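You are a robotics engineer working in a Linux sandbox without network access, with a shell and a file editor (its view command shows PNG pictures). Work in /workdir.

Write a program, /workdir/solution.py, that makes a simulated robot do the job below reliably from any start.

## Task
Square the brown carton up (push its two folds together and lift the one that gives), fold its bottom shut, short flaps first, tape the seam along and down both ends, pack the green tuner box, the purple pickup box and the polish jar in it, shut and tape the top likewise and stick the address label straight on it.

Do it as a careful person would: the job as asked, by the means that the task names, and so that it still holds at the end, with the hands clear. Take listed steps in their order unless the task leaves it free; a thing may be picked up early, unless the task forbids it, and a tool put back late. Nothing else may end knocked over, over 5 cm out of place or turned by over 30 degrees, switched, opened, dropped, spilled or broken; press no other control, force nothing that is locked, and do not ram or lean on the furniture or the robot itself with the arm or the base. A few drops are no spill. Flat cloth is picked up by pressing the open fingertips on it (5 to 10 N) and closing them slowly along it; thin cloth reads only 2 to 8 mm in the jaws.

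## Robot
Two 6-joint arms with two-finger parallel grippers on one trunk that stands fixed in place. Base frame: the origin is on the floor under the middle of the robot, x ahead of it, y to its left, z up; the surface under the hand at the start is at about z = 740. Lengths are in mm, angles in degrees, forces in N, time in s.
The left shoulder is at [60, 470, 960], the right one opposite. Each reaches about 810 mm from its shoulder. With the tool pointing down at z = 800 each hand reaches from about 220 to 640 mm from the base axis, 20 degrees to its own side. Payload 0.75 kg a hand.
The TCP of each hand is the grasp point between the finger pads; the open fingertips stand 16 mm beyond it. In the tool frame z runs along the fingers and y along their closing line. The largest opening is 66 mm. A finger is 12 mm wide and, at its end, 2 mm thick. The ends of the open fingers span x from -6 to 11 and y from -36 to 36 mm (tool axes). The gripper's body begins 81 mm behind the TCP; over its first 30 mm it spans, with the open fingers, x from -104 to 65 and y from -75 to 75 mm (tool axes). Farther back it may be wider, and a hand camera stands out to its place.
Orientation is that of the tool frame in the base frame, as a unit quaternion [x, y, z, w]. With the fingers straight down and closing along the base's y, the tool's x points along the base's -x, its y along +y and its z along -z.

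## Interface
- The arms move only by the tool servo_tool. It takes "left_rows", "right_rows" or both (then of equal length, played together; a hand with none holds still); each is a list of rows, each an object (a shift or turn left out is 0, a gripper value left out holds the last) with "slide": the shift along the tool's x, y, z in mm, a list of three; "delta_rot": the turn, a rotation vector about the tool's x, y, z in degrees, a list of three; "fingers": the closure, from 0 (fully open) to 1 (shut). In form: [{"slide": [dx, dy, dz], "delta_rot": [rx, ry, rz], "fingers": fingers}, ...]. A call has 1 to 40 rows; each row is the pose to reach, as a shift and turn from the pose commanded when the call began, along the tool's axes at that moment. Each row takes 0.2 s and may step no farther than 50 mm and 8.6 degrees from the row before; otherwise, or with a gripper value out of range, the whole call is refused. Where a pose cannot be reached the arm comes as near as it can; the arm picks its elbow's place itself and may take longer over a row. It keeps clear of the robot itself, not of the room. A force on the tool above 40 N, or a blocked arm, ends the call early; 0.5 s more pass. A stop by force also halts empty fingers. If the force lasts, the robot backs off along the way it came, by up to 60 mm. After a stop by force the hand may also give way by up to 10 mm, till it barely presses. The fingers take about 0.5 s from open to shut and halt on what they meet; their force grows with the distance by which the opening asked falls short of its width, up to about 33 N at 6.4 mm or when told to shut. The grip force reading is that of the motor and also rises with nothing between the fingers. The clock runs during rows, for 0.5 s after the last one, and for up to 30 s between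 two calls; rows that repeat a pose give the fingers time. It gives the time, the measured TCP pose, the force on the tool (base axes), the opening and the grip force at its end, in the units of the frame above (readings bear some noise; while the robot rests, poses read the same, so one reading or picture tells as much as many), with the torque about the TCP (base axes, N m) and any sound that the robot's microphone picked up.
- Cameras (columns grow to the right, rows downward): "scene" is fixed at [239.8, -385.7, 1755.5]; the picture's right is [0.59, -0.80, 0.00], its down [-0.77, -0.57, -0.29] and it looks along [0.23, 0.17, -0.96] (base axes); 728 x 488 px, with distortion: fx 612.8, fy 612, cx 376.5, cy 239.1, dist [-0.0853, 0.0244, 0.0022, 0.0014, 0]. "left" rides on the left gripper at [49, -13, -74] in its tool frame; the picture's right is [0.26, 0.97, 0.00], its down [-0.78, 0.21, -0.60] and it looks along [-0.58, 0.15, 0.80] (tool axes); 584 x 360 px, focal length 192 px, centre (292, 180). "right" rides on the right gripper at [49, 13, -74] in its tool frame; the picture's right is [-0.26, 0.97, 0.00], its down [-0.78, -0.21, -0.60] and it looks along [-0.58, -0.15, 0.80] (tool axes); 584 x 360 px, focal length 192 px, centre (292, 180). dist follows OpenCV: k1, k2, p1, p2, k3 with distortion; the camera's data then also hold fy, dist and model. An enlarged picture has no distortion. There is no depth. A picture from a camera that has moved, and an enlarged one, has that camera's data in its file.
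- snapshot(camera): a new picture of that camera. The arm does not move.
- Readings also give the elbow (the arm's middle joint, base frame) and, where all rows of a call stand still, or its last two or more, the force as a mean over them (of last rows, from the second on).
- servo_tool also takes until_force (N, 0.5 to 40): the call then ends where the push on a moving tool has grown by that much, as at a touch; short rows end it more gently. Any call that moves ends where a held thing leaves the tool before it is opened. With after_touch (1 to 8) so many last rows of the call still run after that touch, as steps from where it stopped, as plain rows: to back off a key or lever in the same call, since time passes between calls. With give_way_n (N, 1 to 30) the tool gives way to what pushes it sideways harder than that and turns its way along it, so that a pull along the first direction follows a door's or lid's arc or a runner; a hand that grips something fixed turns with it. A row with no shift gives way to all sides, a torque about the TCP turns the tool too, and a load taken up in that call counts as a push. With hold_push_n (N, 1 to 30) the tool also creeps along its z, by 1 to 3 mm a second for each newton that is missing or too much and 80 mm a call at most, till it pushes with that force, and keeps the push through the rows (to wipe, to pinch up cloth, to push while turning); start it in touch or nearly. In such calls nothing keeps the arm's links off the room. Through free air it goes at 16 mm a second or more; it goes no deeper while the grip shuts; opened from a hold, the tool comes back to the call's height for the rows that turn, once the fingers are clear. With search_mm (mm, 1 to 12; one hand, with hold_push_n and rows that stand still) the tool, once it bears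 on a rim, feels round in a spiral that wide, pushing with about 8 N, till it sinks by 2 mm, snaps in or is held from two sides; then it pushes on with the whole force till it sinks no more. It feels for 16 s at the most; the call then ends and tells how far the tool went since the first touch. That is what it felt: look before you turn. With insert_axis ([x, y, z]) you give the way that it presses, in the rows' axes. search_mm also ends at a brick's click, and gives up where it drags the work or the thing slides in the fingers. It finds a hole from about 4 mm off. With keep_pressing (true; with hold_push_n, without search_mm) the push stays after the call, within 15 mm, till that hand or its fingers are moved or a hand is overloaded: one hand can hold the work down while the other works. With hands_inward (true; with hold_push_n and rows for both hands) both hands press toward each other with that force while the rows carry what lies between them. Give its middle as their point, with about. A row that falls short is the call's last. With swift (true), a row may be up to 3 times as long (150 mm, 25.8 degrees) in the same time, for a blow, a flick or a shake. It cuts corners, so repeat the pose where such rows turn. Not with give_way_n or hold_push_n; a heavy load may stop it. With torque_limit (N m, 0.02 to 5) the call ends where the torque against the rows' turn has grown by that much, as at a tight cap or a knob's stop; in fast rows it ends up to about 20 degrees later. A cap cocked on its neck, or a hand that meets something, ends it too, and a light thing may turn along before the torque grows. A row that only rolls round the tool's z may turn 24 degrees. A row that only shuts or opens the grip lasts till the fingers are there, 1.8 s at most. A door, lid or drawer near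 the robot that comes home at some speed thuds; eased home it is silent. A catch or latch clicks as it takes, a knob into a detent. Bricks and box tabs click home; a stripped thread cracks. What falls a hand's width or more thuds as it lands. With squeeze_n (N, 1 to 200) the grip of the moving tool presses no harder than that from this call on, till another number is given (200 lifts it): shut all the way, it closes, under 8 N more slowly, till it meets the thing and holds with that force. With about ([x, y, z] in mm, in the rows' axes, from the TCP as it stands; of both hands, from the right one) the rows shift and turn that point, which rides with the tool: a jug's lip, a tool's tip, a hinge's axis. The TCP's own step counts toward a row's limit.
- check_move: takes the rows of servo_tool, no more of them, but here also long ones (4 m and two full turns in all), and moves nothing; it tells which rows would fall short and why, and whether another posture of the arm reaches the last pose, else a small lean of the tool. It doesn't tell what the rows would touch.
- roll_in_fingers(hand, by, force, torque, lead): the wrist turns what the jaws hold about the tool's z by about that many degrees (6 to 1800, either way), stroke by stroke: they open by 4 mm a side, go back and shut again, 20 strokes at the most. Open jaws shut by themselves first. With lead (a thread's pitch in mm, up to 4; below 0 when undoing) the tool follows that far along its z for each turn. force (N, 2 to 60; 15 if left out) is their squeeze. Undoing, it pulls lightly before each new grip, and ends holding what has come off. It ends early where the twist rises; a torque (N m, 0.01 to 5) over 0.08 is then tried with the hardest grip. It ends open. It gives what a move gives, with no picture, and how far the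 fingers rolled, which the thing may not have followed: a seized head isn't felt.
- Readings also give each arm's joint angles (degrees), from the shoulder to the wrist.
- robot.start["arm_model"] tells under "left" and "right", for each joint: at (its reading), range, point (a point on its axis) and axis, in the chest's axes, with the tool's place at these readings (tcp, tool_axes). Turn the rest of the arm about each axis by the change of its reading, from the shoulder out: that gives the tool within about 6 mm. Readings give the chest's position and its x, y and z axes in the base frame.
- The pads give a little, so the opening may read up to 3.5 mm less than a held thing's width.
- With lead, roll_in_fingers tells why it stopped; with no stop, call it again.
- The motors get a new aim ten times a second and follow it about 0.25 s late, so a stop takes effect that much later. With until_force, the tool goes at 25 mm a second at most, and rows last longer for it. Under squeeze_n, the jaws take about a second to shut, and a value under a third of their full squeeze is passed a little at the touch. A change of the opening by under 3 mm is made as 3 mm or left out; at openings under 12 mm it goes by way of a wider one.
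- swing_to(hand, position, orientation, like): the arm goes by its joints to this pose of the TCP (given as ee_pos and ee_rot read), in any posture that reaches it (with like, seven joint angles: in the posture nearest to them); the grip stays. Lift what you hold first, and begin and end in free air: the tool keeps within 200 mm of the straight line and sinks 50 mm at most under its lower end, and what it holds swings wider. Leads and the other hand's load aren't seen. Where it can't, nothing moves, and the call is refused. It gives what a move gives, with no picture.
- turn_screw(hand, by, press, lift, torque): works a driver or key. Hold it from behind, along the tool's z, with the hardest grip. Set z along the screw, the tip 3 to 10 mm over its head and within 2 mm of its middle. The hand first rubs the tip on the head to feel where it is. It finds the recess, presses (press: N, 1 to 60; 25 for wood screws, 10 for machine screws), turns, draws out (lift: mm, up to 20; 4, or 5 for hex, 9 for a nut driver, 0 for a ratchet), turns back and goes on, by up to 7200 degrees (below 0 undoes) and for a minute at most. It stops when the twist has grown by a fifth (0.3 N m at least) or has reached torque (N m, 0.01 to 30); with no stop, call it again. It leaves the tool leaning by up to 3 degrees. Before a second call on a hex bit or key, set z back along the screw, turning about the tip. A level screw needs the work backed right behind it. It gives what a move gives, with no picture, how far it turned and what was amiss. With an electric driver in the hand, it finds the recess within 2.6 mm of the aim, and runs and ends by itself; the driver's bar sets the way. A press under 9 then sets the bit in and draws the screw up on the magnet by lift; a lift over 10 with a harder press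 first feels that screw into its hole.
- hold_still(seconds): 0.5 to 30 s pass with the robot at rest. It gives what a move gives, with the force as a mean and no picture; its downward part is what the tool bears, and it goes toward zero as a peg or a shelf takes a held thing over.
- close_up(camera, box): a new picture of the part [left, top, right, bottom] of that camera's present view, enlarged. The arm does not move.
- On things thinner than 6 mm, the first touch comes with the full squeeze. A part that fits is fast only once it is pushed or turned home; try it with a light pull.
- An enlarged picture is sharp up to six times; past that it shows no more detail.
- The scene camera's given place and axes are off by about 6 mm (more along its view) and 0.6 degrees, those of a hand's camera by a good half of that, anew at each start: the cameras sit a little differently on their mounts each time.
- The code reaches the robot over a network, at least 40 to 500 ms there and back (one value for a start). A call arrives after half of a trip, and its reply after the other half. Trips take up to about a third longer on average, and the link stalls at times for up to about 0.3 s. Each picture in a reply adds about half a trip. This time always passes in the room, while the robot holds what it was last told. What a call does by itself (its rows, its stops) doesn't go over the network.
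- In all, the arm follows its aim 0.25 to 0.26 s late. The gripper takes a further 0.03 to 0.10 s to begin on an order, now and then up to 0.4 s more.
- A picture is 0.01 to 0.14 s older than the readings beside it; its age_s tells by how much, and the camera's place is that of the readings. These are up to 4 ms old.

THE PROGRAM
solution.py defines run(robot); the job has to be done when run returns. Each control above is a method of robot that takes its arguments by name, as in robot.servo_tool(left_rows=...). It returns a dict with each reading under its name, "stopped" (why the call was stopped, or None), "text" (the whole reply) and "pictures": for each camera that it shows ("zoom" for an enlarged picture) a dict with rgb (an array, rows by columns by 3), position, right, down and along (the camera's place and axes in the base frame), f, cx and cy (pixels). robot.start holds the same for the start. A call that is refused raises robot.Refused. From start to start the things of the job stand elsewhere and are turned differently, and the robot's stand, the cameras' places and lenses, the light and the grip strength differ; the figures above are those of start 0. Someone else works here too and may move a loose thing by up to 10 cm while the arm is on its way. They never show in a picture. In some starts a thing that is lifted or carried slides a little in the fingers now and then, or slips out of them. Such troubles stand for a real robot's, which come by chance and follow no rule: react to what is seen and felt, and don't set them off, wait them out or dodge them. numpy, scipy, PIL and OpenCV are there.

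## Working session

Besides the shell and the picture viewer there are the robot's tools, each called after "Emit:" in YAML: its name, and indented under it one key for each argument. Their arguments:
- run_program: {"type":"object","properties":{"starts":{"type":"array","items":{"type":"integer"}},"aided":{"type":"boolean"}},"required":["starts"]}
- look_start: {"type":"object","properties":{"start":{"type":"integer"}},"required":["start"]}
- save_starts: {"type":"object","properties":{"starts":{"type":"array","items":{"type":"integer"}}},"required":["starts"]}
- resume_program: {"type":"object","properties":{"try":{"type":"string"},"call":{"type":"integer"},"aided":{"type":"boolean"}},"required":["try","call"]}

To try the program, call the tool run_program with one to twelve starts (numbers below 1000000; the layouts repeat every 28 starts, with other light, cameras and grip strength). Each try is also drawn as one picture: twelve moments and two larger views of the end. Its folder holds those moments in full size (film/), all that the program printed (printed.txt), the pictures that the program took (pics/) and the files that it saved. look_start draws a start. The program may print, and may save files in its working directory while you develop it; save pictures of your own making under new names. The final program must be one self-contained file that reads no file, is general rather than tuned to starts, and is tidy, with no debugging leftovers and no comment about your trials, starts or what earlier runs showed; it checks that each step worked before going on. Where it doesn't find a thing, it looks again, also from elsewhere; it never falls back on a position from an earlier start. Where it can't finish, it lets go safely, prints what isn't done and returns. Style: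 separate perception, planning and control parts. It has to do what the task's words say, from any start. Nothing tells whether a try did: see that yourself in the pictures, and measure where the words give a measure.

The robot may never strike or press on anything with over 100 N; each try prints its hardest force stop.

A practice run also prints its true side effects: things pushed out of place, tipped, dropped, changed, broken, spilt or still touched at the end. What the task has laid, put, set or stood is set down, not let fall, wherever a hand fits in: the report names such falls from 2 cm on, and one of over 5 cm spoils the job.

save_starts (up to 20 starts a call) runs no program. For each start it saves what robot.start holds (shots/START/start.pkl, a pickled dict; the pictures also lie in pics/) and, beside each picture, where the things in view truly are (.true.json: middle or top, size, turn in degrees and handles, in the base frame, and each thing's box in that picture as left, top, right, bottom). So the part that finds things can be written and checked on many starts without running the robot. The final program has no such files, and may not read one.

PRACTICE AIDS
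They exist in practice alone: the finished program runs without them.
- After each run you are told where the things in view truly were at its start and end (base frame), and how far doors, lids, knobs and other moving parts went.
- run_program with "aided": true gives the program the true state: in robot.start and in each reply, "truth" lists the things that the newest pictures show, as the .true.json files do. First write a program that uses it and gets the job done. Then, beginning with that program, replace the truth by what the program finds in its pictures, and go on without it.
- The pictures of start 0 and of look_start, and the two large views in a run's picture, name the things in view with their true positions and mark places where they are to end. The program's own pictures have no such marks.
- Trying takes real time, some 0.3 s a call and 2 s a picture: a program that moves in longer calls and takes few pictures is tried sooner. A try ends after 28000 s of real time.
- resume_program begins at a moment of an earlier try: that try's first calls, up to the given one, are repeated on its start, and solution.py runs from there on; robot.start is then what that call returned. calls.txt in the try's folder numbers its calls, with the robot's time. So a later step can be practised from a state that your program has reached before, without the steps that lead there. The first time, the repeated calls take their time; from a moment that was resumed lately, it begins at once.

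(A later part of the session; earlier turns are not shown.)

Emit:
run_program:
  starts: [44,47,18,5]
  aided: true

```text
start 44: the program ran to its end; ended at 484 s after 281 calls; force stops 0; side effects: parts carton back bottom is still touched; pc gun is still touched; pc pickup is still touched; pc tuners is still touched; pc polish is still touched; picture: runs/078_start44/film.png
truly, at the start (base frame, mm): brown carton middle [358.0, -65.0, 742.0], turned -89.0 degrees; green tuner box middle [417.0, 122.0, 757.0], turned 1.0 degrees; brown carton inside top [313.0, -65.0, 828.0], turned -89.0 degrees; purple pickup box middle [308.0, 157.0, 759.0], turned -82.0 degrees; polish jar middle [442.0, 275.0, 761.0], turned -12.0 degrees; address label middle [557.0, 112.0, 815.0], turned -81.0 degrees; brown carton left wall middle [357.0, -30.0, 749.0], turned to 2.0 degrees (shut 90.0, open 0.0); brown carton left bottom flap middle [267.0, -31.0, 749.0], turned to 0.0 degrees (shut 90.0, open 0.0); brown carton front bottom flap middle [264.0, -66.0, 742.0], turned to 0.0 degrees (shut 90.0, open 0.0); brown carton back wall middle [359.0, -235.0, 752.0], turned to 178.0 degrees (shut 90.0, open 0.0); brown carton left top flap middle [447.0, -29.0, 749.0], turned to 0.0 degrees (shut 90.0, open 0.0); brown carton front top flap middle [451.0, -64.0, 742.0], turned to 0.0 degrees (shut 90.0, open 0.0); brown carton back bottom flap middle [266.0, -236.0, 752.0], turned to 0.0 degrees (shut 90.0, open 0.0); brown carton back top flap middle [453.0, -234.0, 752.0], turned to 0.0 degrees (shut 90.0, open 0.0); label feeder middle [616.0, 122.0, 777.0], turned -81.0 degrees
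truly, at the end (base frame, mm): brown carton middle [299.0, -247.0, 876.0], turned -61.0 degrees; green tuner box middle [5.0, -80.0, 850.0], turned 0.0 degrees; brown carton inside top [375.0, -205.0, 921.0], turned -61.0 degrees; purple pickup box middle [2.0, 4.0, 852.0], turned 179.0 degrees; polish jar middle [8.0, 84.0, 854.0], turned -12.0 degrees; address label middle [557.0, 112.0, 815.0], turned -81.0 degrees; brown carton left bottom flap middle [338.0, -136.0, 923.0], turned to 90.0 degrees (shut 90.0, open 0.0); red tape gun middle [269.0, -17.0, 1026.0], turned -59.0 degrees; brown carton back bottom flap middle [414.0, -184.0, 927.0], turned to 90.3 degrees (shut 90.0, open 0.0); brown carton back wall middle [452.0, -164.0, 876.0], turned to 90.2 degrees (shut 90.0, open 0.0); brown carton left wall middle [317.0, -98.0, 876.0], turned to 89.8 degrees (shut 90.0, open 0.0); brown carton front bottom flap middle [337.0, -226.0, 927.0], turned to 90.2 degrees (shut 90.0, open 0.0); brown carton right bottom flap middle [414.0, -274.0, 923.0], turned to 90.0 degrees (shut 90.0, open 0.0); brown carton left top flap middle [317.0, -98.0, 786.0], turned to -0.6 degrees (shut 90.0, open 0.0); brown carton front top flap middle [299.0, -247.0, 783.0], turned to -1.2 degrees (shut 90.0, open 0.0); label feeder middle [616.0, 122.0, 777.0], turned -81.0 degrees
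truly, parts that move: brown carton left wall turns from 90 (shut) to 0 (open) degrees: 2 at the start, 2 to 135 on the way, 89.8 at the end; brown carton left bottom flap turns from 90 (shut) to 0 (open) degrees: 0 at the start, 0 to 127.6 on the way, 90 at the end; brown carton front bottom flap turns from 90 (shut) to 0 (open) degrees: 0 at the start, -1.3 to 90.3 on the way, 90.2 at the end; brown carton back wall turns from 90 (shut) to 0 (open) degrees: 178 at the start, 45 to 178 on the way, 90.2 at the end; brown carton left top flap turns from 90 (shut) to 0 (open) degrees: 0 at the start, -0.8 to 0 on the way, -0.6 at the end; brown carton front top flap turns from 90 (shut) to 0 (open) degrees: 0 at the start, -2 to 11.8 on the way, -1.2 at the end; brown carton back bottom flap turns from 90 (shut) to 0 (open) degrees: 0 at the start, -2 to 90.3 on the way, 90.3 at the end; brown carton back top flap turns from 90 (shut) to 0 (open) degrees: 0 at the start, -2.1 to 0.9 on the way, 0.9 at the end
FAILED tape Trouble('the right hand cannot reach')

start 47: the program ran to its end; ended at 547 s after 272 calls; force stops 0; side effects: parts carton back bottom is still touched; pc gun is still touched; pc pickup is still touched; pc tuners is still touched; pc polish is still touched; picture: runs/078_start47/film.png
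truly, at the start (base frame, mm): brown carton middle [318.0, -164.0, 742.0], turned -70.0 degrees; green tuner box middle [387.0, 226.0, 757.0], turned 53.0 degrees; brown carton inside top [276.0, -179.0, 828.0], turned -70.0 degrees; purple pickup box middle [332.0, 44.0, 759.0], turned 92.0 degrees; polish jar middle [281.0, 309.0, 761.0], turned -52.0 degrees; address label middle [410.0, 50.0, 815.0], turned -73.0 degrees; label feeder middle [467.0, 68.0, 777.0], turned -73.0 degrees; brown carton left top flap middle [390.0, -100.0, 749.0], turned to 0.0 degrees (shut 90.0, open 0.0); brown carton left wall middle [305.0, -131.0, 749.0], turned to 2.0 degrees (shut 90.0, open 0.0); brown carton left bottom flap middle [221.0, -162.0, 749.0], turned to 0.0 degrees (shut 90.0, open 0.0); brown carton front bottom flap middle [229.0, -196.0, 742.0], turned to 0.0 degrees (shut 90.0, open 0.0); brown carton front top flap middle [406.0, -132.0, 742.0], turned to 0.0 degrees (shut 90.0, open 0.0); brown carton back wall middle [376.0, -324.0, 752.0], turned to 178.0 degrees (shut 90.0, open 0.0); brown carton back bottom flap middle [288.0, -356.0, 752.0], turned to 0.0 degrees (shut 90.0, open 0.0); brown carton back top flap middle [464.0, -291.0, 752.0], turned to 0.0 degrees (shut 90.0, open 0.0); leaflet middle [698.0, -129.0, 873.0], turned -102.0 degrees
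truly, at the end (base frame, mm): brown carton middle [283.0, -214.0, 876.0], turned -70.0 degrees; green tuner box middle [7.0, -84.0, 850.0], turned 0.0 degrees; brown carton inside top [364.0, -184.0, 921.0], turned -70.0 degrees; purple pickup box middle [7.0, 76.0, 852.0], turned -179.0 degrees; polish jar middle [6.0, -2.0, 854.0], turned -52.0 degrees; address label middle [410.0, 50.0, 815.0], turned -73.0 degrees; red tape gun middle [285.0, 19.0, 1034.0], turned -66.0 degrees; brown carton left bottom flap middle [337.0, -111.0, 923.0], turned to 90.0 degrees (shut 90.0, open 0.0); brown carton back bottom flap middle [406.0, -170.0, 927.0], turned to 90.3 degrees (shut 90.0, open 0.0); brown carton back wall middle [446.0, -155.0, 876.0], turned to 90.6 degrees (shut 90.0, open 0.0); brown carton left wall middle [322.0, -71.0, 876.0], turned to 89.4 degrees (shut 90.0, open 0.0); brown carton front bottom flap middle [323.0, -199.0, 927.0], turned to 90.2 degrees (shut 90.0, open 0.0); brown carton right bottom flap middle [392.0, -258.0, 923.0], turned to 90.0 degrees (shut 90.0, open 0.0); brown carton left top flap middle [322.0, -70.0, 786.0], turned to -0.3 degrees (shut 90.0, open 0.0); brown carton front top flap middle [283.0, -214.0, 783.0], turned to 0.1 degrees (shut 90.0, open 0.0); label feeder middle [467.0, 68.0, 777.0], turned -73.0 degrees
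truly, parts that move: brown carton left top flap turns from 90 (shut) to 0 (open) degrees: 0 at the start, -0.3 to 0 on the way, -0.3 at the end; brown carton left wall turns from 90 (shut) to 0 (open) degrees: 2 at the start, 2 to 135 on the way, 89.4 at the end; brown carton left bottom flap turns from 90 (shut) to 0 (open) degrees: 0 at the start, -0.2 to 117.8 on the way, 90 at the end; brown carton front bottom flap turns from 90 (shut) to 0 (open) degrees: 0 at the start, -0.6 to 90.3 on the way, 90.2 at the end; brown carton front top flap turns from 90 (shut) to 0 (open) degrees: 0 at the start, -5.8 to 12.7 on the way, 0.1 at the end; brown carton back wall turns from 90 (shut) to 0 (open) degrees: 178 at the start, 45 to 178 on the way, 90.6 at the end; brown carton back bottom flap turns from 90 (shut) to 0 (open) degrees: 0 at the start, -1.4 to 90.3 on the way, 90.3 at the end; brown carton back top flap turns from 90 (shut) to 0 (open) degrees: 0 at the start, -0.5 to 1.9 on the way, 0.2 at the end
FAILED tape Trouble('the right hand cannot reach')

start 18: the program ran to its end; ended at 407 s after 232 calls; force stops 0; side effects: pc pickup is still touched; pc tuners is still touched; pc polish is still touched; picture: runs/078_start18/film.png
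truly, at the start (base frame, mm): brown carton middle [384.0, -204.0, 742.0], turned -89.0 degrees; green tuner box middle [342.0, 198.0, 757.0], turned -109.0 degrees; brown carton inside top [339.0, -205.0, 828.0], turned -89.0 degrees; purple pickup box middle [303.0, -5.0, 759.0], turned 116.0 degrees; polish jar middle [432.0, 168.0, 761.0], turned 179.0 degrees; address label middle [392.0, 16.0, 815.0], turned -101.0 degrees; brown carton back top flap middle [481.0, -372.0, 752.0], turned to 0.0 degrees (shut 90.0, open 0.0); brown carton back wall middle [387.0, -374.0, 752.0], turned to 178.0 degrees (shut 90.0, open 0.0); label feeder middle [451.0, 5.0, 777.0], turned -101.0 degrees; brown carton back bottom flap middle [293.0, -375.0, 752.0], turned to 0.0 degrees (shut 90.0, open 0.0); brown carton front top flap middle [478.0, -203.0, 742.0], turned to 0.0 degrees (shut 90.0, open 0.0); brown carton left top flap middle [473.0, -167.0, 749.0], turned to 0.0 degrees (shut 90.0, open 0.0); brown carton left bottom flap middle [294.0, -170.0, 749.0], turned to 0.0 degrees (shut 90.0, open 0.0); brown carton left wall middle [383.0, -169.0, 749.0], turned to 2.0 degrees (shut 90.0, open 0.0); brown carton front bottom flap middle [290.0, -206.0, 742.0], turned to 0.0 degrees (shut 90.0, open 0.0); leaflet middle [698.0, -178.0, 873.0], turned -90.0 degrees
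truly, at the end (base frame, mm): brown carton middle [287.0, -252.0, 876.0], turned -36.0 degrees; green tuner box middle [9.0, -85.0, 850.0], turned 180.0 degrees; brown carton inside top [338.0, -181.0, 921.0], turned -36.0 degrees; purple pickup box middle [9.0, 79.0, 852.0], turned 180.0 degrees; polish jar middle [6.0, -5.0, 854.0], turned 179.0 degrees; address label middle [392.0, 16.0, 815.0], turned -101.0 degrees; brown carton right wall middle [435.0, -251.0, 876.0], turned to 91.7 degrees (shut 90.0, open 0.0); brown carton right bottom flap middle [399.0, -227.0, 927.0], turned to 85.1 degrees (shut 90.0, open 0.0); brown carton left bottom flap middle [273.0, -133.0, 924.0], turned to 88.6 degrees (shut 90.0, open 0.0); brown carton right top flap middle [435.0, -251.0, 787.0], turned to 0.0 degrees (shut 90.0, open 0.0); brown carton front bottom flap middle [287.0, -252.0, 970.0], turned to -0.8 degrees (shut 90.0, open 0.0); brown carton left wall middle [237.0, -108.0, 876.0], turned to 91.7 degrees (shut 90.0, open 0.0); brown carton back bottom flap middle [367.0, -132.0, 958.0], turned to 44.5 degrees (shut 90.0, open 0.0); brown carton back wall middle [385.0, -108.0, 876.0], turned to 88.3 degrees (shut 90.0, open 0.0); brown carton front top flap middle [288.0, -251.0, 783.0], turned to 1.3 degrees (shut 90.0, open 0.0); brown carton back top flap middle [385.0, -108.0, 783.0], turned to -0.2 degrees (shut 90.0, open 0.0)
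truly, parts that move: brown carton back top flap turns from 90 (shut) to 0 (open) degrees: 0 at the start, -1.6 to 2.2 on the way, -0.2 at the end; brown carton back wall turns from 90 (shut) to 0 (open) degrees: 178 at the start, 45 to 178 on the way, 88.3 at the end; brown carton back bottom flap turns from 90 (shut) to 0 (open) degrees: 0 at the start, -1.9 to 81.3 on the way, 44.5 at the end; brown carton front top flap turns from 90 (shut) to 0 (open) degrees: 0 at the start, -0.2 to 13.1 on the way, 1.3 at the end; brown carton left top flap turns from 90 (shut) to 0 (open) degrees: 0 at the start, 0 to 0.1 on the way, 0.1 at the end; brown carton left bottom flap turns from 90 (shut) to 0 (open) degrees: 0 at the start, -0.3 to 114.5 on the way, 88.6 at the end; brown carton left wall turns from 90 (shut) to 0 (open) degrees: 2 at the start, 2 to 135 on the way, 91.7 at the end; brown carton front bottom flap turns from 90 (shut) to 0 (open) degrees: 0 at the start, -0.9 to 2.2 on the way, -0.8 at the end
FAILED close_flaps Trouble('the left hand cannot reach')

start 5: the program ran to its end; ended at 293 s after 138 calls; force stops 0; side effects: parts carton right bottom is still touched; pc pickup is still touched; pc tuners is still touched; pc polish is still touched; picture: runs/078_start5/film.png
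truly, at the start (base frame, mm): brown carton middle [491.0, -70.0, 742.0], turned -85.0 degrees; green tuner box middle [544.0, 180.0, 757.0], turned -90.0 degrees; brown carton inside top [447.0, -73.0, 828.0], turned -85.0 degrees; purple pickup box middle [436.0, 155.0, 759.0], turned -22.0 degrees; polish jar middle [483.0, 323.0, 761.0], turned -119.0 degrees; address label middle [605.0, 245.0, 815.0], turned -111.0 degrees; brown carton left bottom flap middle [399.0, -42.0, 749.0], turned to 0.0 degrees (shut 90.0, open 0.0); brown carton front bottom flap middle [398.0, -77.0, 742.0], turned to 0.0 degrees (shut 90.0, open 0.0); brown carton left wall middle [488.0, -35.0, 749.0], turned to 2.0 degrees (shut 90.0, open 0.0); brown carton back bottom flap middle [412.0, -247.0, 752.0], turned to 0.0 degrees (shut 90.0, open 0.0); brown carton back wall middle [505.0, -239.0, 752.0], turned to 178.0 degrees (shut 90.0, open 0.0); brown carton left top flap middle [578.0, -27.0, 749.0], turned to 0.0 degrees (shut 90.0, open 0.0); brown carton front top flap middle [585.0, -62.0, 742.0], turned to 0.0 degrees (shut 90.0, open 0.0); label feeder middle [661.0, 224.0, 777.0], turned -111.0 degrees
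truly, at the end (base frame, mm): brown carton middle [307.0, -214.0, 877.0], turned -62.0 degrees; green tuner box middle [2.0, 83.0, 850.0], turned 178.0 degrees; brown carton inside top [384.0, -174.0, 921.0], turned -62.0 degrees; address label middle [605.0, 245.0, 815.0], turned -111.0 degrees; brown carton right bottom flap middle [449.0, -316.0, 966.0], turned to -0.2 degrees (shut 90.0, open 0.0); brown carton back bottom flap middle [480.0, -201.0, 970.0], turned to -0.4 degrees (shut 90.0, open 0.0); brown carton right wall middle [449.0, -316.0, 876.0], turned to 66.3 degrees (shut 90.0, open 0.0); brown carton back wall middle [480.0, -201.0, 876.0], turned to 113.7 degrees (shut 90.0, open 0.0); brown carton front bottom flap middle [307.0, -214.0, 970.0], turned to -0.1 degrees (shut 90.0, open 0.0); brown carton right top flap middle [449.0, -316.0, 787.0], turned to -0.0 degrees (shut 90.0, open 0.0); brown carton back top flap middle [480.0, -201.0, 783.0], turned to 0.2 degrees (shut 90.0, open 0.0); brown carton left bottom flap middle [338.0, -100.0, 966.0], turned to 0.9 degrees (shut 90.0, open 0.0); brown carton left wall middle [338.0, -99.0, 876.0], turned to 66.3 degrees (shut 90.0, open 0.0); brown carton front top flap middle [308.0, -214.0, 783.0], turned to 1.2 degrees (shut 90.0, open 0.0); red tape gun middle [574.0, -442.0, 769.0], turned 9.0 degrees; brown carton left top flap middle [338.0, -99.0, 787.0], turned to 0.0 degrees (shut 90.0, open 0.0)
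truly, parts that move: brown carton left bottom flap turns from 90 (shut) to 0 (open) degrees: 0 at the start, -0.1 to 4.1 on the way, 0.9 at the end; brown carton front bottom flap turns from 90 (shut) to 0 (open) degrees: 0 at the start, -0.1 to 2 on the way, -0.1 at the end; brown carton left wall turns from 90 (shut) to 0 (open) degrees: 2 at the start, 2 to 134.1 on the way, 66.3 at the end; brown carton back bottom flap turns from 90 (shut) to 0 (open) degrees: 0 at the start, -0.4 to 0 on the way, -0.4 at the end; brown carton back wall turns from 90 (shut) to 0 (open) degrees: 178 at the start, 45.9 to 178 on the way, 113.7 at the end; brown carton left top flap turns from 90 (shut) to 0 (open) degrees: 0 at the start, 0 to 0 on the way, 0 at the end; brown carton front top flap turns from 90 (shut) to 0 (open) degrees: 0 at the start, 0 to 1.5 on the way, 1.2 at the end; brown carton right bottom flap turns from 90 (shut) to 0 (open) degrees: -0 at the start, -0.2 to 0.2 on the way, -0.2 at the end
FAILED close_flaps Trouble('the left hand cannot reach')
```

```bash
cd /workdir; sed -n '/stand_up done/,$p' runs/078_start44/log.txt | cut -c1-150; echo; sed -n '/stand_up done/,$p' runs/078_start18/log.txt | cut -c1-150 | grep -v '^   *\[\|^ \['
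```

```text
     ~ stand_up done #160 t=296 cpu 1: C 331,-238,876 y-44.0 t90; wall 79; Blrfb 0,0,1,-1
plan work (400, -200, 30) 1.0
plan (90, 45, 180) (-83, 40, 0, 42, 180) (-88, -68, 180, -10) (-97, -38, 0, 0)
   see #165 0.93 405,-185,46,80,-1,2,0,0 err 3,1,0,0
     ~ slid C 312,-235,877 y-58.0 t90; wall 77; Blrfb 0,0,1,-1; Tlrfb -,0,1,0
   see #173 0.77 396,-204,32,77,-2,3,1,0 err 2,1,0,0
[square] #176 t=328 | L 434,-85,996 lag 0,0,1 F 15,-23,4 w 3 | R 480,-296,991 lag -1,1,-3 F -3,2,-4 w 3
     ~  C 319,-247,877 y-60.0 t90; wall 89; Blrfb 0,-1,1,0
     ~ spread C 320,-247,877 y-60.0 t90; wall 90; Blrfb 0,-1,1,0
[short] #180 t=335 | R 439,-219,921 lag -2,-2,-7 F 1,2,8 w 56
     ~  C 317,-239,876 y-60.0 t90; wall 87; Blrfb 0,98,1,0
   see #186 0.94 394,-193,30,88,-3,1,50,0 err 1,3,0,1
   see #194 0.87 395,-192,31,88,-1,0,50,-1 err 3,4,1,1
[pushed] #197 t=359 | L 426,-96,968 lag 1,-1,-9 F -10,15,4 w 66
     ~  C 326,-259,877 y-60.0 t90; wall 93; Blrfb 43,49,-1,0
[pushed] #201 t=366 | L 428,-80,943 lag -2,-2,-16 F 4,-4,20 w 40
     ~  C 324,-255,877 y-60.0 t90; wall 92; Blrfb 63,49,-1,0
[press 12] #204 t=368 | L 424,-78,925 lag 1,-3,2 F 4,-7,13 w 40
     ~ low C 318,-245,878 y-60.0 t90; wall 89; Blrfb 116,49,-1,0; Tlrfb 0,-,1,0
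[press 7] #210 t=378 | R 406,-290,922 lag 0,-1,-3 F 3,1,11 w 0
     ~  C 316,-239,876 y-60.0 t90; wall 87; Blrfb 127,100,-1,0; Tlrfb 0,-,1,0
[24] #212 t=380 | L 420,-79,924 lag -1,-6,5 F 5,-5,12 w 23
     ~  C 312,-241,876 y-60.0 t90; wall 88; Blrfb 116,102,-1,14; Tlrfb 0,-,3,-2
[56] #214 t=382 | L 419,-81,932 lag 1,-3,2 F -1,10,6 w 4
     ~  C 314,-244,876 y-58.0 t90; wall 87; Blrfb 89,104,-1,50; Tlrfb 0,-,1,0
     ~ unpinned C 313,-244,876 y-59.0 t90; wall 87; Blrfb 89,88,-1,50; Tlrfb 0,-,1,0
[taken] #220 t=390 | L 419,-81,933 lag 2,-3,1 F -1,8,6 w 4 | R 476,-248,969 lag 0,-1,-3 F 15,-2,-1 w 3
     ~  C 317,-247,879 y-58.0 t90; wall 87; Blrfb 88,88,-1,50; Tlrfb 0,-,1,0
[handed] #222 t=393 | L 370,-65,961 lag 0,0,0 F 6,-16,-4 w 26 | R 474,-250,967 lag 0,-1,-4 F 12,0,-1 w 3
     ~  C 317,-255,877 y-56.0 t89; wall 89; Blrfb 86,87,-1,50; Tlrfb 0,-,0,-1
[flat] #224 t=396 | R 444,-264,938 lag 0,0,-3 F -10,0,14 w 48
     ~  C 310,-255,876 y-58.0 t90; wall 89; Blrfb 90,90,-1,90; Tlrfb 0,-,1,-1
[press 13] #226 t=398 | R 444,-265,938 lag 0,0,-3 F -8,0,13 w 48
[flat] #227 t=399 | R 464,-257,931 lag 0,1,-2 F 14,0,8 w 0
     ~  C 306,-255,876 y-58.0 t90; wall 89; Blrfb 90,90,-1,90
[press 13] #229 t=400 | R 465,-257,931 lag 0,1,-2 F 8,0,7 w 0
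   see #234 0.82 384,-207,32,90,90,-1,90,88 err 3,2,0,0
[flat] #237 t=414 | L 329,-132,935 lag 6,-1,0 F 0,-5,22 w 48
     ~  C 308,-254,876 y-58.0 t90; wall 89; Blrfb 90,90,90,90
[press 19] #239 t=415 | L 329,-132,935 lag 6,-1,0 F -1,-2,24 w 48
[hold] #240 t=417 | L 329,-132,935 lag 6,-1,0 F -2,0,24 w 48
     ~ close_flaps done #241 t=417 cpu 9: C 308,-254,876 y-58.0 t90; wall 89; Blrfb 90,90,90,90
   see #245 0.97 386,-206,32,91,90,91,90,91 err 3,1,0,1
plan (55, -68, 5.75) [140, 30, 0]
[gun] #251 t=439 | R 422,-551,861 lag 1,-3,2 F 0,0,-10 w 22
   gun err 15,-10,-4
     ~  C 308,-254,876 y-58.0 t90; wall 89; Blrfb 90,90,90,90; Tlrfb 0,-,-1,-
    {'name': 'red tape gun', 'centre': [444.0, -534.0, 866.0], 'size': [307.0, 125.0, 58.0], 'yaw': 3.0, 'tilt': 16, 'foot_top_z': [795.0, 937.0], 'ha
   gunfit -4,-1,0,1,-17,0 35 0.58; -4,-1,-1,1,-17,0 42 0.72; 0,0,0,0,7,0 0 0.00;
  gun #258 -130,-2,-48 phi -35 lag -4,1,-2 F -16,-10,-3 w 22 
  gun #259 -131,-1,-49 phi -34 lag -3,1,-2 F -18,-11,-4 w 22 
  gun #260 -132,0,-49 phi -35 lag -2,0,-2 F -18,-10,-4 w 23 
  gun #261 -133,0,-49 phi -35 lag -1,0,-2 F -18,-10,-4 w 23 
  gun #262 -131,-2,0 phi -27 lag -3,1,-2 F -5,-1,-12 w 23 rip
   felt 14,0,0
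  gun #263 24,-2,19 phi -13 lag -2,1,-2 F -3,-11,9 w 22 rip
     ~  C 309,-253,876 y-58.0 t90; wall 89; Blrfb 90,90,90,90; Tlrfb 0,-,-2,-
[steady] #267 t=469 | L 404,-116,937 lag 3,-1,-1 F 6,-6,20 w 0
  gun #268 106,-3,14 phi 57 lag -3,2,0 F -18,13,-5 w 22 rip
     ~  C 299,-247,876 y-61.0 t90; wall 89; Blrfb 90,90,90,90; Tlrfb 0,-,-1,-
  gun #270 110,-3,14 phi 57 lag -3,3,0 F -19,13,-5 w 22 
  gun #271 115,-3,14 phi 57 lag -3,2,0 F -19,13,-5 w 22 
  gun #272 124,-3,12 phi 57 lag -5,1,2 F -18,13,-7 w 22 
  gun #273 129,-2,8 phi 56 lag -5,2,5 F -21,14,-9 w 22 
   edge 7,0,0
  gun #274 137,-2,-13 phi 60 lag 0,3,-3 F 5,-1,-1 w 22 
   wall 7,0,0
  gun #275 134,-3,-48 phi 56 lag 1,5,3 F 26,-15,-4 w 22 
    278 heard: snap
  gun #278 133,-4,-49 phi 45 lag 1,5,2 F 21,-13,-1 w 22 
     ~  C 299,-247,876 y-61.0 t90; wall 89; Blrfb 90,90,90,90; Tlrfb 0,-,-1,-
unreachable right None
FAILED tape #280 Trouble('the right hand cannot reach') play:265 < move:306 < tape:2159 < run:2357
     ~ end C 299,-247,876 y-61.0 t90; wall 89; Blrfb 90,90,90,90; Tlrfb 0,-,-1,-
[end] #281 t=484 | L 403,-116,938 lag 3,-1,-1 F 1,-2,19 w 0 | R 261,17,1039 lag -4,-1,-4 F -1,-22,-10 w 22

     ~ stand_up done #149 t=286 cpu 2: C 324,-258,876 y-47.0 t90; wall 84; Blrfb 0,0,1,-1
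plan work (400, -220, 30) 1.4
plan (90, 45, 180) (-83, 40, 0, 42, 180) (-88, -68, 180, -10) (-95, -42, 0, 0)
   see #154 0.87 392,-205,42,85,1,1,0,-1 err -2,-1,-1,0
     ~ slid C 314,-263,876 y-55.0 t90; wall 80; Blrfb 0,0,1,-1
   see #162 0.86 392,-226,34,80,1,2,1,-1 err -2,-1,-1,0
[square] #165 t=316 | L 433,-106,998 lag 1,0,-1 F 15,-23,3 w 2 | R 478,-318,987 lag 1,3,2 F 0,3,-4 w 2
     ~  C 324,-265,877 y-60.0 t90; wall 89; Blrfb 0,0,1,0
     ~ spread C 325,-266,877 y-60.0 t90; wall 90; Blrfb 0,0,1,-1
[short] #169 t=324 | R 437,-240,918 lag 0,-2,-4 F 0,2,8 w 56
     ~  C 322,-258,876 y-60.0 t90; wall 87; Blrfb 0,98,1,0; Tlrfb 0,0,0,1
   see #175 0.91 395,-213,30,87,1,2,51,-1 err -3,2,0,0
   see #183 0.89 394,-212,30,86,1,2,50,0 err -4,2,0,0
[pushed] #186 t=348 | L 428,-119,966 lag 1,-1,-7 F -12,20,3 w 66
     ~  C 331,-278,878 y-60.0 t90; wall 93; Blrfb 47,50,0,0
[pushed] #190 t=355 | L 428,-103,930 lag -1,-2,-3 F 3,-6,11 w 40
     ~  C 326,-270,878 y-60.0 t90; wall 90; Blrfb 101,49,0,0
[press 8] #192 t=356 | L 427,-102,924 lag 0,-2,2 F -3,4,7 w 40
     ~ low C 326,-270,878 y-60.0 t90; wall 90; Blrfb 108,49,0,0
[press 14] #200 t=369 | R 405,-313,915 lag 1,2,4 F 2,2,10 w 0
     ~  C 327,-251,876 y-55.0 t90; wall 87; Blrfb 111,113,0,0; Tlrfb 0,0,-,1
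[24] #202 t=372 | L 425,-99,918 lag -4,-9,12 F 4,0,6 w 22
     ~  C 324,-254,877 y-53.0 t90; wall 87; Blrfb 114,114,0,8; Tlrfb 0,0,0,1
[56] #204 t=374 | L 420,-104,932 lag 3,-3,2 F -3,9,9 w 3
     ~  C 323,-255,876 y-53.0 t90; wall 87; Blrfb 96,113,0,51; Tlrfb 0,0,0,1
     ~ unpinned C 321,-257,877 y-53.0 t90; wall 87; Blrfb 94,88,0,51
[taken] #210 t=382 | L 417,-107,933 lag 6,0,1 F -2,3,9 w 3 | R 474,-272,972 lag 1,-1,-5 F 15,-2,-1 w 3
     ~  C 318,-257,877 y-54.0 t90; wall 87; Blrfb 94,88,0,52
[handed] #212 t=385 | L 373,-86,959 lag 0,-1,2 F 6,-17,-4 w 26 | R 471,-275,970 lag 1,0,-6 F 9,0,3 w 3
     ~  C 318,-259,878 y-55.0 t90; wall 89; Blrfb 87,87,0,53
[flat] #214 t=389 | R 444,-287,944 lag -2,0,-9 F -9,0,20 w 48
     ~  C 313,-252,884 y-58.0 t90; wall 89; Blrfb 89,89,0,81; Tlrfb 0,0,2,-1
[press 16] #218 t=391 | R 444,-287,943 lag -3,-1,-8 F 0,2,22 w 48
[flat] #219 t=393 | R 465,-279,939 lag -1,0,-10 F 14,0,16 w 0
     ~  C 313,-252,884 y-58.0 t90; wall 89; Blrfb 89,89,0,81; Tlrfb 0,0,2,-1
[press 16] #222 t=395 | R 465,-279,939 lag -1,0,-10 F 5,0,18 w 0
   see #227 0.12 0.63 336,-179,55,92,90,-1,90,92 err 0,0,1,1
   see #231 0.66 0.66 336,-179,55,92,90,-1,90,92 err -1,0,1,0
unreachable left None
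FAILED close_flaps #231 Trouble('the left hand cannot reach') play:265 < move:306 < take_flap:1873 < fold_front:2009 < close_flaps:2035
     ~ end C 287,-252,876 y-36.0 t90; wall 91; Blrfb 88,85,0,44; Tlrfb 0,0,1,-
[end] #232 t=405 | L 173,-172,1012 lag 4,-2,-3 F 1,27,-7 w 46 q 91,48,31,-35,77,56 | R 459,-284,923 lag 4,4,5 F -1,-1,4 w 0
```

```bash
cd /workdir; ls runs/078_start18/pics/*scene.png | tail -12 | xargs -n1 basename | tr '\n' ' '; cat dev/mont.py; tail -25 runs/078_start18/calls.txt | cut -c1-100
```

```text
217_scene.png 225_scene.png 227_scene.png 229_scene.png 231_scene.png 235_scene.png 237_scene.png 239_scene.png 244_scene.png 251_scene.png 255_scene.png 256_scene.png import sys,glob,cv2,numpy as np,os
# usage: mont.py rundir [cols] [width] [filter...]
d=sys.argv[1]; d=d if os.path.isdir(d) else sorted(glob.glob('/workdir/runs/%03d_*'%int(d)))[0] if d!='last' else sorted(glob.glob('/workdir/runs/*'))[-1]
cols=int(sys.argv[2]); w=int(sys.argv[3]); sel=sys.argv[4:]
fs=[f for f in sorted(glob.glob(d+'/pics/*.png')) if not os.path.basename(f).startswith('000')]
if sel:
    out=[]
    for s in sel:
        if ':' in s: out+=fs[slice(*[int(a) if a else None for a in s.split(':')])]
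        else: out+=[f for f in fs if s in os.path.basename(f)]
    fs=out
h=int(w*0.66); ims=[]
for f in fs:
    im=cv2.imread(f); k=min(w/im.shape[1],h/im.shape[0]); im=cv2.resize(im,None,fx=k,fy=k,interpolation=cv2.INTER_AREA)
    im=(255*(im/255.)**0.75).astype(np.uint8)
    c=np.zeros((h,w,3),np.uint8); c[:im.shape[0],:im.shape[1]]=im[:h,:w]
    cv2.putText(c,os.path.basename(f)[:-4],(5,18),0,0.55,(0,255,255),1); ims.append(c)
while len(ims)%cols: ims.append(np.zeros_like(ims[0]))
cv2.imwrite('/workdir/tmp/m.jpg',np.vstack([np.hstack(ims[i:i+cols]) for i in range(0,len(ims),cols)]),[1,88]); print(d,len(fs))
208 378.9 s servo_tool
209 380.5 s servo_tool
210 382.0 s servo_tool
211 382.1 s snapshot
212 384.9 s servo_tool
213 385.0 s snapshot
214 388.6 s servo_tool
215 388.7 s snapshot
216 389.6 s servo_tool
217 390.5 s servo_tool
218 391.4 s servo_tool
219 393.2 s servo_tool
220 393.4 s snapshot
221 394.3 s servo_tool
222 395.2 s servo_tool
223 396.4 s servo_tool
224 399.8 s servo_tool
225 399.9 s snapshot
226 400.1 s snapshot
227 400.4 s snapshot
228 405.2 s servo_tool
229 405.4 s snapshot
230 405.6 s snapshot
231 405.8 s snapshot
232 406.5 s snapshot
```

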